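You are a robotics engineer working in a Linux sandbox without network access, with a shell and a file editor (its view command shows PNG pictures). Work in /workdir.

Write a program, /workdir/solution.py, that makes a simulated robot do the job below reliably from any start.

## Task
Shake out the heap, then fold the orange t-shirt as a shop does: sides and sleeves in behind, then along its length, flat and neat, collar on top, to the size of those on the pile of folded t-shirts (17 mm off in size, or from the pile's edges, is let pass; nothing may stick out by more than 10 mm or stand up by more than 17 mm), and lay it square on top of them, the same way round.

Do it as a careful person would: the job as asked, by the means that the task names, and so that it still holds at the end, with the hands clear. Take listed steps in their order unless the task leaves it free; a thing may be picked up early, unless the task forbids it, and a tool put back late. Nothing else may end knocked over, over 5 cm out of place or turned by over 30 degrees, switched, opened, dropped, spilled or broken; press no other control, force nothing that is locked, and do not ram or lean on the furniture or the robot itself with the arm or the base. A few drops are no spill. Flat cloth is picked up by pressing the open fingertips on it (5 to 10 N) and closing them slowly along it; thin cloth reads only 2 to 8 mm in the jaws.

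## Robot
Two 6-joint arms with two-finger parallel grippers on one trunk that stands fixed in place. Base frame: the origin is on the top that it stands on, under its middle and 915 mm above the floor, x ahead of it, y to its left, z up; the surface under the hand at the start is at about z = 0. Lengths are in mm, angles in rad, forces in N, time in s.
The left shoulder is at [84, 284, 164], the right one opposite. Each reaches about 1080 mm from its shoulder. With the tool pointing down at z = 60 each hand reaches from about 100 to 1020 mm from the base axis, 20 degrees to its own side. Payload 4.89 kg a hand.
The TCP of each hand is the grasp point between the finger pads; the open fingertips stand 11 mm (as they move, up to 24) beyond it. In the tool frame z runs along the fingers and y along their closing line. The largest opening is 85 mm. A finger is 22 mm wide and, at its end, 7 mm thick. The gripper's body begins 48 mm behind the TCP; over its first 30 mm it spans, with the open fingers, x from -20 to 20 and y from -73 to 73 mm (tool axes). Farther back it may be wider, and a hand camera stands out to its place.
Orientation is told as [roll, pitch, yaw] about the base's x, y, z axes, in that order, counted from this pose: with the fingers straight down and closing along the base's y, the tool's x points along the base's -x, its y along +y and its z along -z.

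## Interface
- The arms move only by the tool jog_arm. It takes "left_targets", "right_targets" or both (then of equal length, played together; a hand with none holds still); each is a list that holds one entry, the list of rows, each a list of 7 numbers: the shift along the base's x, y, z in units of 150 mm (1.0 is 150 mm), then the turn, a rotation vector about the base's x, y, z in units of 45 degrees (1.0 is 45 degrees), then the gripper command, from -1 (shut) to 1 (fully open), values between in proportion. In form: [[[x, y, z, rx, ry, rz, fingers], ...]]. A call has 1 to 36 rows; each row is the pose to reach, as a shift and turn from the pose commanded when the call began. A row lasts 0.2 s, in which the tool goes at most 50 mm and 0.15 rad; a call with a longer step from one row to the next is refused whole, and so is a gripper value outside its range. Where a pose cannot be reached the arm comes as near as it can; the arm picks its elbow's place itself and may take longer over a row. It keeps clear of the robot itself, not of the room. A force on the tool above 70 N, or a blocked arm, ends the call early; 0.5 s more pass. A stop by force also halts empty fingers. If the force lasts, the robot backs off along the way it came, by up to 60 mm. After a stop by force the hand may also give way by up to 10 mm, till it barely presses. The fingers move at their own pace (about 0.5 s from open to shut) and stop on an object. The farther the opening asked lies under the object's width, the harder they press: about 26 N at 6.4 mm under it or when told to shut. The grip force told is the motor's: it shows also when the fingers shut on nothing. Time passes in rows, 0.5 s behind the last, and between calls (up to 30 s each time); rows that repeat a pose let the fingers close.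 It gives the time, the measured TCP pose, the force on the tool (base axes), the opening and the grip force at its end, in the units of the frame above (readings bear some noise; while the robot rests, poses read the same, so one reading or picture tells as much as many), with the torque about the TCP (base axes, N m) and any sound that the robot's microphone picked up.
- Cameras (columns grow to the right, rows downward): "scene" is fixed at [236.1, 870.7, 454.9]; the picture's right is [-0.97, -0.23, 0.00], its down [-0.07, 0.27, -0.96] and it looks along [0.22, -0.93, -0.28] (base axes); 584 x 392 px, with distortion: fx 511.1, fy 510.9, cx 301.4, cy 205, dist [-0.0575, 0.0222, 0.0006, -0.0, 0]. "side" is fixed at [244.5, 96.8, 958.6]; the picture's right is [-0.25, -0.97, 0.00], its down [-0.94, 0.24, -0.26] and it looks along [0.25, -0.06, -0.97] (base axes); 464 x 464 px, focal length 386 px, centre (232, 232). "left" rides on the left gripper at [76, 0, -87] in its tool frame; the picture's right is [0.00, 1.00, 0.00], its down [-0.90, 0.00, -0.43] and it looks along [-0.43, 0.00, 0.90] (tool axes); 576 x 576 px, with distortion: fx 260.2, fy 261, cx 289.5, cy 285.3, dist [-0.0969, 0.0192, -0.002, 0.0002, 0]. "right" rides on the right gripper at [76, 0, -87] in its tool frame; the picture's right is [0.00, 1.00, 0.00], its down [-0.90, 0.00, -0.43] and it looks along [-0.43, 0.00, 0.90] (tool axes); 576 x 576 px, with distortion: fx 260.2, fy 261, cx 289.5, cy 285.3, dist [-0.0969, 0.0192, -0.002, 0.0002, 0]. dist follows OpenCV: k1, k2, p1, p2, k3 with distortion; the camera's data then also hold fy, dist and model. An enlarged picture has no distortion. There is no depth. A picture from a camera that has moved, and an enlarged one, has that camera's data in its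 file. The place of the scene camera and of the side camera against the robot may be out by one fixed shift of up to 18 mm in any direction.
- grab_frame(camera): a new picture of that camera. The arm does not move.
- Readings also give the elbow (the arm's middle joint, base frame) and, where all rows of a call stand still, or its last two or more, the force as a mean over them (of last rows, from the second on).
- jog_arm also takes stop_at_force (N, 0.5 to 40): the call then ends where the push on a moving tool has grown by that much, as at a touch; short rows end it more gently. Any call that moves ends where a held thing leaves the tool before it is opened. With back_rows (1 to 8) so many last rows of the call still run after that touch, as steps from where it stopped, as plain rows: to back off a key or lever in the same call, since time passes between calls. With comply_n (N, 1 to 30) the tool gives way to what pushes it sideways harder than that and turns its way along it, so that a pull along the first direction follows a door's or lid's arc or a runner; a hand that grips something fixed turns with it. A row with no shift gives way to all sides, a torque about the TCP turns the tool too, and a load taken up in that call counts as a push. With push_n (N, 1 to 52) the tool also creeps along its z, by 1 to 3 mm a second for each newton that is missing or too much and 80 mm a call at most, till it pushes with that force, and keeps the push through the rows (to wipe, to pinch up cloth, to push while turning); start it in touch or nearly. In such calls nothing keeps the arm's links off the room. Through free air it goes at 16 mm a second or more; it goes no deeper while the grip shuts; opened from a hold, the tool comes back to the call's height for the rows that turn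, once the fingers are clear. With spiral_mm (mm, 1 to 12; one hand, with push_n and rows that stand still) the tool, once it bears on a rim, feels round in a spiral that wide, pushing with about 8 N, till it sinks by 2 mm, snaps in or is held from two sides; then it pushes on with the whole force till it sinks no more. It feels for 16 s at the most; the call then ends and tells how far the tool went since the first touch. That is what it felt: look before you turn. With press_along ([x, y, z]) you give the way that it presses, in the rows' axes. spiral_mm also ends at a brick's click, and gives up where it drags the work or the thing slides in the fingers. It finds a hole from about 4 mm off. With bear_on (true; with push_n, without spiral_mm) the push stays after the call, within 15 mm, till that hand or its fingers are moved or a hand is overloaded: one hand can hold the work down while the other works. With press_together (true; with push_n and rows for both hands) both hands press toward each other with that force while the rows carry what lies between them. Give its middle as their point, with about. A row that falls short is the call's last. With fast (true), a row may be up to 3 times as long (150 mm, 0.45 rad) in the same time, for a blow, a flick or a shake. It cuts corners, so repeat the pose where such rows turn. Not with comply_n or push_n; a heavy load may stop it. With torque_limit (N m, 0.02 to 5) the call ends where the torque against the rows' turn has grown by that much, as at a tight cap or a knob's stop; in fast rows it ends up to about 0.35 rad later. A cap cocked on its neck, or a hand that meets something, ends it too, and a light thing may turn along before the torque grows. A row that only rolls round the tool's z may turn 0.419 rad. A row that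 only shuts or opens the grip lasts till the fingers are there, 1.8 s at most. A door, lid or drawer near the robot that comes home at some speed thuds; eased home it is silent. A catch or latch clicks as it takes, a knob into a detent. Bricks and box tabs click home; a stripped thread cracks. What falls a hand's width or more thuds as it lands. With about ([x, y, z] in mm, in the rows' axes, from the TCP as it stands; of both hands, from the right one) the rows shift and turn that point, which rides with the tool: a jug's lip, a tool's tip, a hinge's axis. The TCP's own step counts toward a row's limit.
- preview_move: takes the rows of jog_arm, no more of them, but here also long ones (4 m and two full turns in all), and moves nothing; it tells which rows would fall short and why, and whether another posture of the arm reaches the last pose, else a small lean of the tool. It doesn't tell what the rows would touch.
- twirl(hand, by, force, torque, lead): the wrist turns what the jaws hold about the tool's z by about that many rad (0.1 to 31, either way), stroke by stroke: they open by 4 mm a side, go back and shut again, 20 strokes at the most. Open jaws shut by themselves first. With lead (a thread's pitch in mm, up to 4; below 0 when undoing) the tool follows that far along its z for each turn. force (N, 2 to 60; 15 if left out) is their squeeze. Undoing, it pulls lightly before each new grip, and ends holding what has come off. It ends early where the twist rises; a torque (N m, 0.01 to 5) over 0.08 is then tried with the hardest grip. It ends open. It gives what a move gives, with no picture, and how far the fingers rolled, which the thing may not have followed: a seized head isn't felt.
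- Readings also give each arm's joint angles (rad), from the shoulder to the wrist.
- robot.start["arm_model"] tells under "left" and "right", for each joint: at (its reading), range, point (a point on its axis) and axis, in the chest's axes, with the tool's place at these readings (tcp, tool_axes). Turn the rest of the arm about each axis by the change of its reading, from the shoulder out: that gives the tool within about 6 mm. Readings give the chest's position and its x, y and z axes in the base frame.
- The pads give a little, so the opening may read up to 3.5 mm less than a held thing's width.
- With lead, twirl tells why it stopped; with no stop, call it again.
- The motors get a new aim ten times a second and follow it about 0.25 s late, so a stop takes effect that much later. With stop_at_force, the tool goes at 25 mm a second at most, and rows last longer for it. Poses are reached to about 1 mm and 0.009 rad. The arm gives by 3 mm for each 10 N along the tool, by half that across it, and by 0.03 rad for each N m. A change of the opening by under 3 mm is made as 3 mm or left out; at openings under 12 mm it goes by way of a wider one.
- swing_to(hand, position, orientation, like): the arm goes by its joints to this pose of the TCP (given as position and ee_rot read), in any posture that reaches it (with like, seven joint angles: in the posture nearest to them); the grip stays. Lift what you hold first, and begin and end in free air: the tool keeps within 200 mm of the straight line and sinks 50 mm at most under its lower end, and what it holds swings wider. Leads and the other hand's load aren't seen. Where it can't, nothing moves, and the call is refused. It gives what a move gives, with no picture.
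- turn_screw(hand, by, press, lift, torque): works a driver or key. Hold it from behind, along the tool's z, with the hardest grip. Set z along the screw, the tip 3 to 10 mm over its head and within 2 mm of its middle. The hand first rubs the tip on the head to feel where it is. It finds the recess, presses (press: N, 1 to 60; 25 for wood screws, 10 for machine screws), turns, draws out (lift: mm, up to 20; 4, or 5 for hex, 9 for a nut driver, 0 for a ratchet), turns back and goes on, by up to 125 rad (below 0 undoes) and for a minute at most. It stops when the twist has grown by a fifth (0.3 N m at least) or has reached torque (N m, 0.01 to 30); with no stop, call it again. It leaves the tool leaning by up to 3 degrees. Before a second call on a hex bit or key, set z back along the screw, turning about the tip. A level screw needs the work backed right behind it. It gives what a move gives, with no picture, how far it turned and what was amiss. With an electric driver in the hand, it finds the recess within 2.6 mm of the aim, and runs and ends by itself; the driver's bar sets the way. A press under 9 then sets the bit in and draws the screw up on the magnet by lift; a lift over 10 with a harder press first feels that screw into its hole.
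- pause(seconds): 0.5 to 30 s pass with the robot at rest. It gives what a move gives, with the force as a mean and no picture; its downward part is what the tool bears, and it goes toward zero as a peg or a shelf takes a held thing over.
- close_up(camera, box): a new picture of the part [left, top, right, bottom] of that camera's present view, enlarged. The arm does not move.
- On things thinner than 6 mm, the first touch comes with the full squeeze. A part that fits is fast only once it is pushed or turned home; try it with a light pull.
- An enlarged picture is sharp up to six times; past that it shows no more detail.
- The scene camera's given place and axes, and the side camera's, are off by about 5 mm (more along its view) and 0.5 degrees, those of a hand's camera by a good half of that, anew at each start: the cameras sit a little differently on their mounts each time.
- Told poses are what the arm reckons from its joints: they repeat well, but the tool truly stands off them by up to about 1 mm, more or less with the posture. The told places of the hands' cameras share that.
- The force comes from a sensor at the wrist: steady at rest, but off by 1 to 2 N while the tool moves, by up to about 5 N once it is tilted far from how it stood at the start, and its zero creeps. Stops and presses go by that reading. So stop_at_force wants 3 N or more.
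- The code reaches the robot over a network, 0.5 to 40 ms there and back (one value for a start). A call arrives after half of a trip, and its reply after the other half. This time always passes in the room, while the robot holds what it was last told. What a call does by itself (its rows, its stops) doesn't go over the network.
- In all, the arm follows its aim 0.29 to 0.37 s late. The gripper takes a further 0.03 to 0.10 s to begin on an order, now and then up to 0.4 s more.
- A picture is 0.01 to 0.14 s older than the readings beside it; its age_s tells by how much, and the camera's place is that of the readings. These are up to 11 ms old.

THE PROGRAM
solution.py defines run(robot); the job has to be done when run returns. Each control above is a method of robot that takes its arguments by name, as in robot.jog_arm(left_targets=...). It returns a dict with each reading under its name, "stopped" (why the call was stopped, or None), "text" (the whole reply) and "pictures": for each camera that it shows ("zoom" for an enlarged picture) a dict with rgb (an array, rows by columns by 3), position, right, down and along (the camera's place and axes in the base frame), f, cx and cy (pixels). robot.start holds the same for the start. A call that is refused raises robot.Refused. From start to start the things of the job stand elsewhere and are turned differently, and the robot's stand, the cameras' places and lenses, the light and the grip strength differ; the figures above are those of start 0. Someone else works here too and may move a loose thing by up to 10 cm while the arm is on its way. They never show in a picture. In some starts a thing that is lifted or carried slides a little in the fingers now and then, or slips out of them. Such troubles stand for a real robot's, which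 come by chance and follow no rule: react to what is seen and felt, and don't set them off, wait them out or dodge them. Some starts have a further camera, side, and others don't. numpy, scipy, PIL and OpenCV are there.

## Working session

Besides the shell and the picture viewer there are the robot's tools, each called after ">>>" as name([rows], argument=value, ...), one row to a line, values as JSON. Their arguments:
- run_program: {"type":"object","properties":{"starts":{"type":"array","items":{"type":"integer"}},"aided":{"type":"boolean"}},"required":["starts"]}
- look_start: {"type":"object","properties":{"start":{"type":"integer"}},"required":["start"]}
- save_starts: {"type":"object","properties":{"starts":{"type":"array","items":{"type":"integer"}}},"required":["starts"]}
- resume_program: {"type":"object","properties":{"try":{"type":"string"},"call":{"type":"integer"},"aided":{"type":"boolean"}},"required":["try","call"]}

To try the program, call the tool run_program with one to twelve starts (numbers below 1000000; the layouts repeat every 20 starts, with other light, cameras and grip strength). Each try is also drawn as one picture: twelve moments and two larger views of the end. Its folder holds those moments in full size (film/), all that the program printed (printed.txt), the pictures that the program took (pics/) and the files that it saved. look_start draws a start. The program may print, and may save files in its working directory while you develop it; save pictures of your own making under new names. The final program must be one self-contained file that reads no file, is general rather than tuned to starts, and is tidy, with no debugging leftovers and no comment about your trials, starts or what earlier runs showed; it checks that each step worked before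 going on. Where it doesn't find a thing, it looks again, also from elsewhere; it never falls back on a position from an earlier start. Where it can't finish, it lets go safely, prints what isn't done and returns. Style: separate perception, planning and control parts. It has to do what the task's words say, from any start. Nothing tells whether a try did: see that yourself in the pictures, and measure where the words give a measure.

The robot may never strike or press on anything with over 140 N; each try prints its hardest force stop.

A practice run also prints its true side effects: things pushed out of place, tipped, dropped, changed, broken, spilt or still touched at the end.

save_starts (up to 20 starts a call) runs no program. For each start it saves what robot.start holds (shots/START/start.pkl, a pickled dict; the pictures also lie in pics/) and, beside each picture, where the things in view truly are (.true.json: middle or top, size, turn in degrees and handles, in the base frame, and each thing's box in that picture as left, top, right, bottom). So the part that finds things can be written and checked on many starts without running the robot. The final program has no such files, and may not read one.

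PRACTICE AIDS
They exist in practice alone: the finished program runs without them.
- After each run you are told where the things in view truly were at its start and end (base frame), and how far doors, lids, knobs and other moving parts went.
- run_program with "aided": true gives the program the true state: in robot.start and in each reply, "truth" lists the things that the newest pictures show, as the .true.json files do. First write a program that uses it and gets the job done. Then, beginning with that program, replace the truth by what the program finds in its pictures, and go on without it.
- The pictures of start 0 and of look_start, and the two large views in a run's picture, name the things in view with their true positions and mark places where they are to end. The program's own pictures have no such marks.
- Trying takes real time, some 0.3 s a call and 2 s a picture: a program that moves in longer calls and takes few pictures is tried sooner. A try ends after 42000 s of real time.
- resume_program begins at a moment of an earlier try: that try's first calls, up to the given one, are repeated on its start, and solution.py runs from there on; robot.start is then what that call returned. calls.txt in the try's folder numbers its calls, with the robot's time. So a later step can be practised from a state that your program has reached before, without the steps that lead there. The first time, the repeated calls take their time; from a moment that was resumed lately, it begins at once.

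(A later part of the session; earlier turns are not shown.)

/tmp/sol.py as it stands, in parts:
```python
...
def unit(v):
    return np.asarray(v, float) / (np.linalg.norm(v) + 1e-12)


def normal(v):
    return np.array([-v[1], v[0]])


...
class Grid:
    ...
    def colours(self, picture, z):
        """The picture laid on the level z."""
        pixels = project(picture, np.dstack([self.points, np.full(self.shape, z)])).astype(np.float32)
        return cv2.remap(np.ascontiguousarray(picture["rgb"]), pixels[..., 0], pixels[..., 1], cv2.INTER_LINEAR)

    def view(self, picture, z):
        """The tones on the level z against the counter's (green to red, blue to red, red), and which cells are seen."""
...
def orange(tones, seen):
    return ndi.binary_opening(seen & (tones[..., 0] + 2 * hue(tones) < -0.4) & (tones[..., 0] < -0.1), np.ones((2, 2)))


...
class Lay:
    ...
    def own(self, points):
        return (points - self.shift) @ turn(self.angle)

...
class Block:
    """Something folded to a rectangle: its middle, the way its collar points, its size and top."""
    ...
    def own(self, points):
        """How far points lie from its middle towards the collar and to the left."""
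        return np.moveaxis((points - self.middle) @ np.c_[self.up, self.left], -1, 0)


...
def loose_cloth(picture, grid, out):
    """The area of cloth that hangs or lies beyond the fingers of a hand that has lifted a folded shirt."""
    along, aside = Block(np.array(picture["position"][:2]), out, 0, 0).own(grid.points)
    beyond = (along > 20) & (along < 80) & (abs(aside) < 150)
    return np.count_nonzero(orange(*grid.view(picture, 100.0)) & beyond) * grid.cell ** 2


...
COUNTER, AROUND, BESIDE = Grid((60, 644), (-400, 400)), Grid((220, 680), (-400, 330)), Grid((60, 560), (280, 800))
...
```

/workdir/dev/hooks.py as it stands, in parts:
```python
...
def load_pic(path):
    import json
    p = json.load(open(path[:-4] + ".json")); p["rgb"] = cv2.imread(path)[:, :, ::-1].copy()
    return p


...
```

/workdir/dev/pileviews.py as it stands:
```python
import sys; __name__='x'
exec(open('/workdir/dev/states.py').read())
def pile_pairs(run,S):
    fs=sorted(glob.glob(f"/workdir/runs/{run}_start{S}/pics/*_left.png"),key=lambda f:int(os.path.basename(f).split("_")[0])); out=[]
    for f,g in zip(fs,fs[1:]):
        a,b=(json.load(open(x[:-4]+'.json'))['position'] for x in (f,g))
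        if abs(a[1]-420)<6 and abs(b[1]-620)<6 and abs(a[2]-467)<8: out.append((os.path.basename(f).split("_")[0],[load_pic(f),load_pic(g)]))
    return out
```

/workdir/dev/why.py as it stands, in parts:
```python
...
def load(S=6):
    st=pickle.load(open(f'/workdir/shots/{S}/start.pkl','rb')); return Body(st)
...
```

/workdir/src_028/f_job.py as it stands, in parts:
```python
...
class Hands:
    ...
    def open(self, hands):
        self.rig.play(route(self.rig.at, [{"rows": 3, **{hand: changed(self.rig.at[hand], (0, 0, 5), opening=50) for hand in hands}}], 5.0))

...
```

View /tmp/m2.png

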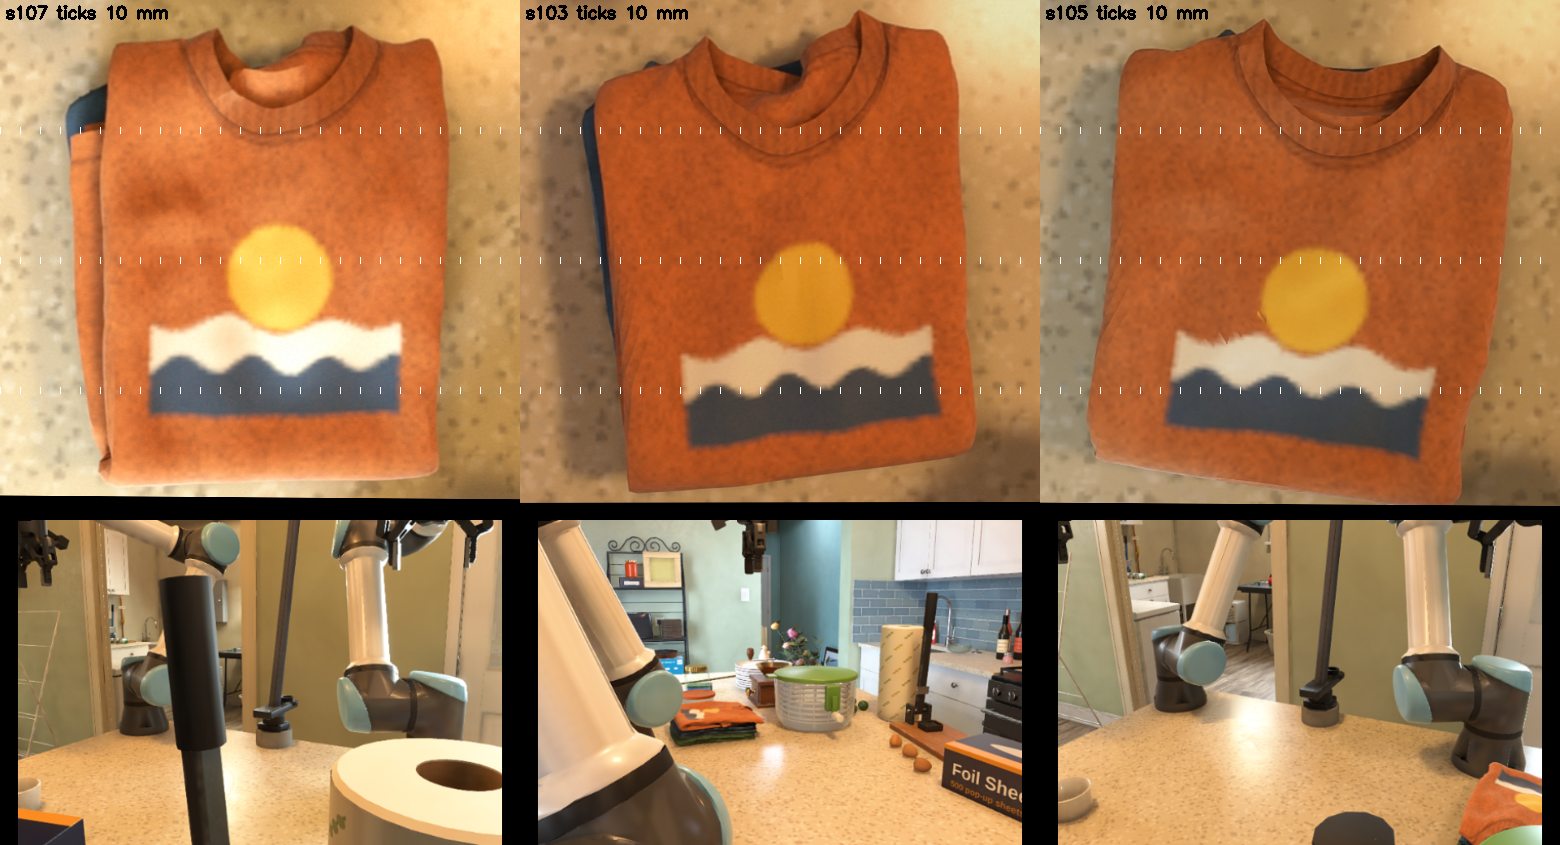

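View /tmp/m.png

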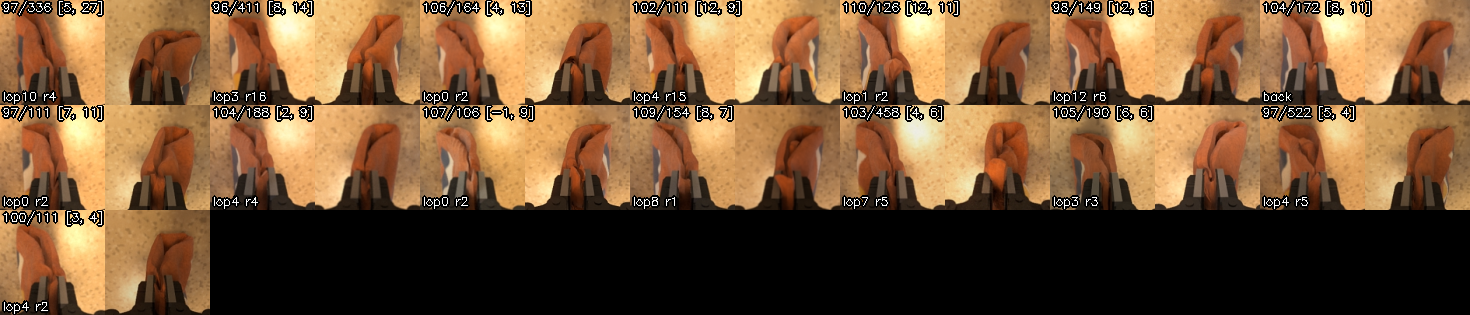

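```bash
cd /workdir && cat > /tmp/v.py <<'EOF'
exec(open('/workdir/dev/pileviews.py').read())
def allpics(run,S):
    fs=glob.glob(f'/workdir/runs/{run}_start{S}/pics/*_left.png')+glob.glob(f'/workdir/runs/{run}_start{S}/pics/*_right.png')
    return sorted((int(os.path.basename(f).split('_')[0]),f,np.array(json.load(open(f[:-4]+'.json'))['position'])) for f in fs)
for d in sorted(glob.glob('/workdir/runs/030_start*')):
    S=int(d.split('start')[1]); L=allpics('030',S)
    for i in range(2,len(L)-3):
        (n,f,p),(m,g,q)=L[i],L[i+1]
        if not('left' in f and 'right' in g and m==n+1 and 150<p[2]<300 and 150<q[2]<300): continue
        up=-normal(unit((p-q)[:2])); print(S,n,[loose_cloth(load_pic(x),COUNTER,up) for x in (f,g)],end=' | ')
        if (S,n)==(104,172):
            ims=[]
            for x in (f,g):
                P=load_pic(x); im=COUNTER.colours(P,100.)[:,:,::-1].copy(); al,asd=Block(np.array(P['position'][:2]),up,0,0).own(COUNTER.points)
                m_=orange(*COUNTER.view(P,100.0))&(al>20)&(al<80)&(abs(asd)<150); im[m_]=(255,0,255); ims.append(im)
            cv2.imwrite('/tmp/m.png',np.hstack(ims))
EOF
python3 /tmp/v.py; echo; ls runs/030_start104/pics/*.png | xargs -n1 basename | sed 's/.png//;s/_left/L/;s/_right/R/;s/_zoom/Z/' | tr '\n' ' '; sed -n 150,185p runs/030_start104/calls.txt | paste -sd'|'
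```

```text
100 111 [np.float64(0.0), np.float64(0.0)] | 102 111 [np.float64(0.0), np.float64(0.0)] | 103 458 [np.float64(0.0), np.float64(0.0)] | 104 172 [np.float64(680.0), np.float64(0.0)] | 104 188 [np.float64(0.0), np.float64(0.0)] | 105 190 [np.float64(0.0), np.float64(0.0)] | 106 164 [np.float64(0.0), np.float64(0.0)] | 107 106 [np.float64(0.0), np.float64(0.0)] | 109 154 [np.float64(0.0), np.float64(0.0)] | 110 126 [np.float64(248.0), np.float64(0.0)] | 96 411 [np.float64(0.0), np.float64(0.0)] | 97 111 [np.float64(32.0), np.float64(0.0)] | 97 336 [np.float64(0.0), np.float64(316.0)] | 97 522 [np.float64(0.0), np.float64(0.0)] | 98 149 [np.float64(0.0), np.float64(0.0)] | 
000L 000R 000_scene 000_side 002L 004L 012L 013R 025L 039L 040R 054L 055R 071L 072R 088L 089R 105L 106R 119L 120R 131L 132R 145L 146R 156L 157R 160L 162L 172L 173R 177L 178R 188L 189R 195L 197L 199L 200Z 202L 203Z 205L 206Z 240L 241Z 243L 244Z 246L 247Z 261L 262Z 264L 265Z 267L 268Z 283L 284Z 287L 288Z 290L 291Z 299L 300Z 302L 303Z 305L 306Z 308L 311L 150 216.1 s grab_frame|151 220.3 s preview_move|152 220.3 s preview_move|153 220.3 s preview_move|154 222.2 s jog_arm|155 223.1 s jog_arm|156 224.5 s jog_arm|157 226.2 s jog_arm|158 228.4 s jog_arm|159 228.4 s grab_frame|160 228.5 s grab_frame|161 234.9 s jog_arm|162 239.6 s jog_arm|163 241.8 s jog_arm|164 244.8 s jog_arm|165 244.8 s grab_frame|166 245.9 s jog_arm|167 245.9 s grab_frame|168 248.2 s jog_arm|169 248.2 s grab_frame|170 248.2 s close_up|171 250.2 s jog_arm|172 250.2 s grab_frame|173 250.2 s close_up|174 251.2 s jog_arm|175 251.3 s grab_frame|176 251.3 s close_up|177 251.9 s preview_move|178 252.0 s preview_move|179 252.0 s preview_move|180 252.1 s preview_move|181 252.1 s preview_move|182 253.2 s jog_arm|183 254.6 s jog_arm|184 257.2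 s jog_arm|185 258.2 s pause
```

View /tmp/m.png

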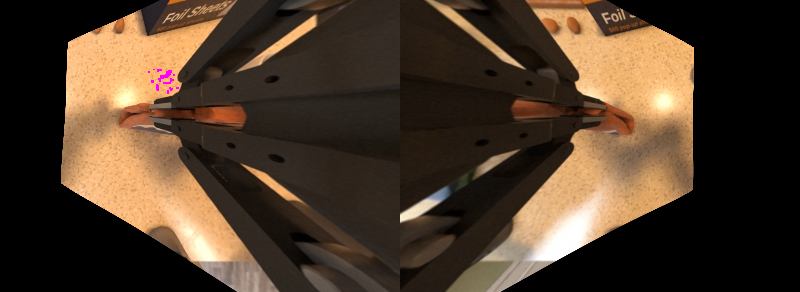

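```bash
cd /workdir && cat > /tmp/v.py <<'EOF'
exec(open('/workdir/dev/pileviews.py').read())
def allpics(d):
    fs=glob.glob(f'{d}/pics/*_left.png')+glob.glob(f'{d}/pics/*_right.png')
    return sorted((int(os.path.basename(f).split('_')[0]),f,np.array(json.load(open(f[:-4]+'.json'))['position'])) for f in fs)
N=0; starts=set()
for d in sorted(glob.glob('/workdir/runs/0*_start*')):
    L=allpics(d)
    for i in range(len(L)-1):
        (n,f,p),(m,g,q)=L[i],L[i+1]
        if not('left' in f and 'right' in g and m==n+1 and 150<p[2]<300 and 150<q[2]<300 and abs(p[0]-q[0])<50 and 250<p[1]-q[1]<350): continue
        up=-normal(unit((p-q)[:2])); now=strict=0; N+=1; starts.add(d.split('start')[1])
        for x in (f,g):
            P=load_pic(x); now+=loose_cloth(P,COUNTER,up); al,asd=Block(np.array(P['position'][:2]),up,0,0).own(COUNTER.points)
            t,seen=COUNTER.view(P,100.0); strict+=4*np.count_nonzero(orange(t,seen)&(t[...,0]<-0.24)&(al>20)&(al<80)&(abs(asd)<150))
        if now>100: print(os.path.basename(d),n,now,strict)
print(N,'carries on',len(starts),'start numbers')
EOF
python3 /tmp/v.py
```

```text
017_start28 502 2688.0 2688
019_start27 165 120.0 120
019_start38 113 2296.0 2292
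024_start41 417 908.0 900
024_start49 124 796.0 784
026_start61 151 2620.0 2616
029_start108 284 152.0 152
029_start85 127 2672.0 2672
029_start86 198 6108.0 5972
029_start90 643 200.0 176
029_start90 925 468.0 464
029_start91 215 516.0 508
029_start91 342 936.0 924
030_start104 172 680.0 612
030_start110 126 248.0 168
030_start97 336 316.0 316
109 carries on 84 start numbers
```

```bash
cd /workdir && cmp solution.py runs/030_start110/solution.py && echo "same file as tried" && grep -nE "truth|open\(|imwrite|pickle|json|runs/|TODO" solution.py; grep -n "print(" solution.py
```

```text
same file as tried
1413:            print("Letting go here:", setback)
1430:            print(f"Not as asked: {what} by {measure:.0f} mm")
1585:                print("Starting over:", setback)
1594:        print("Not done: the shirt does not lie folded on the pile as asked;", reason)
```

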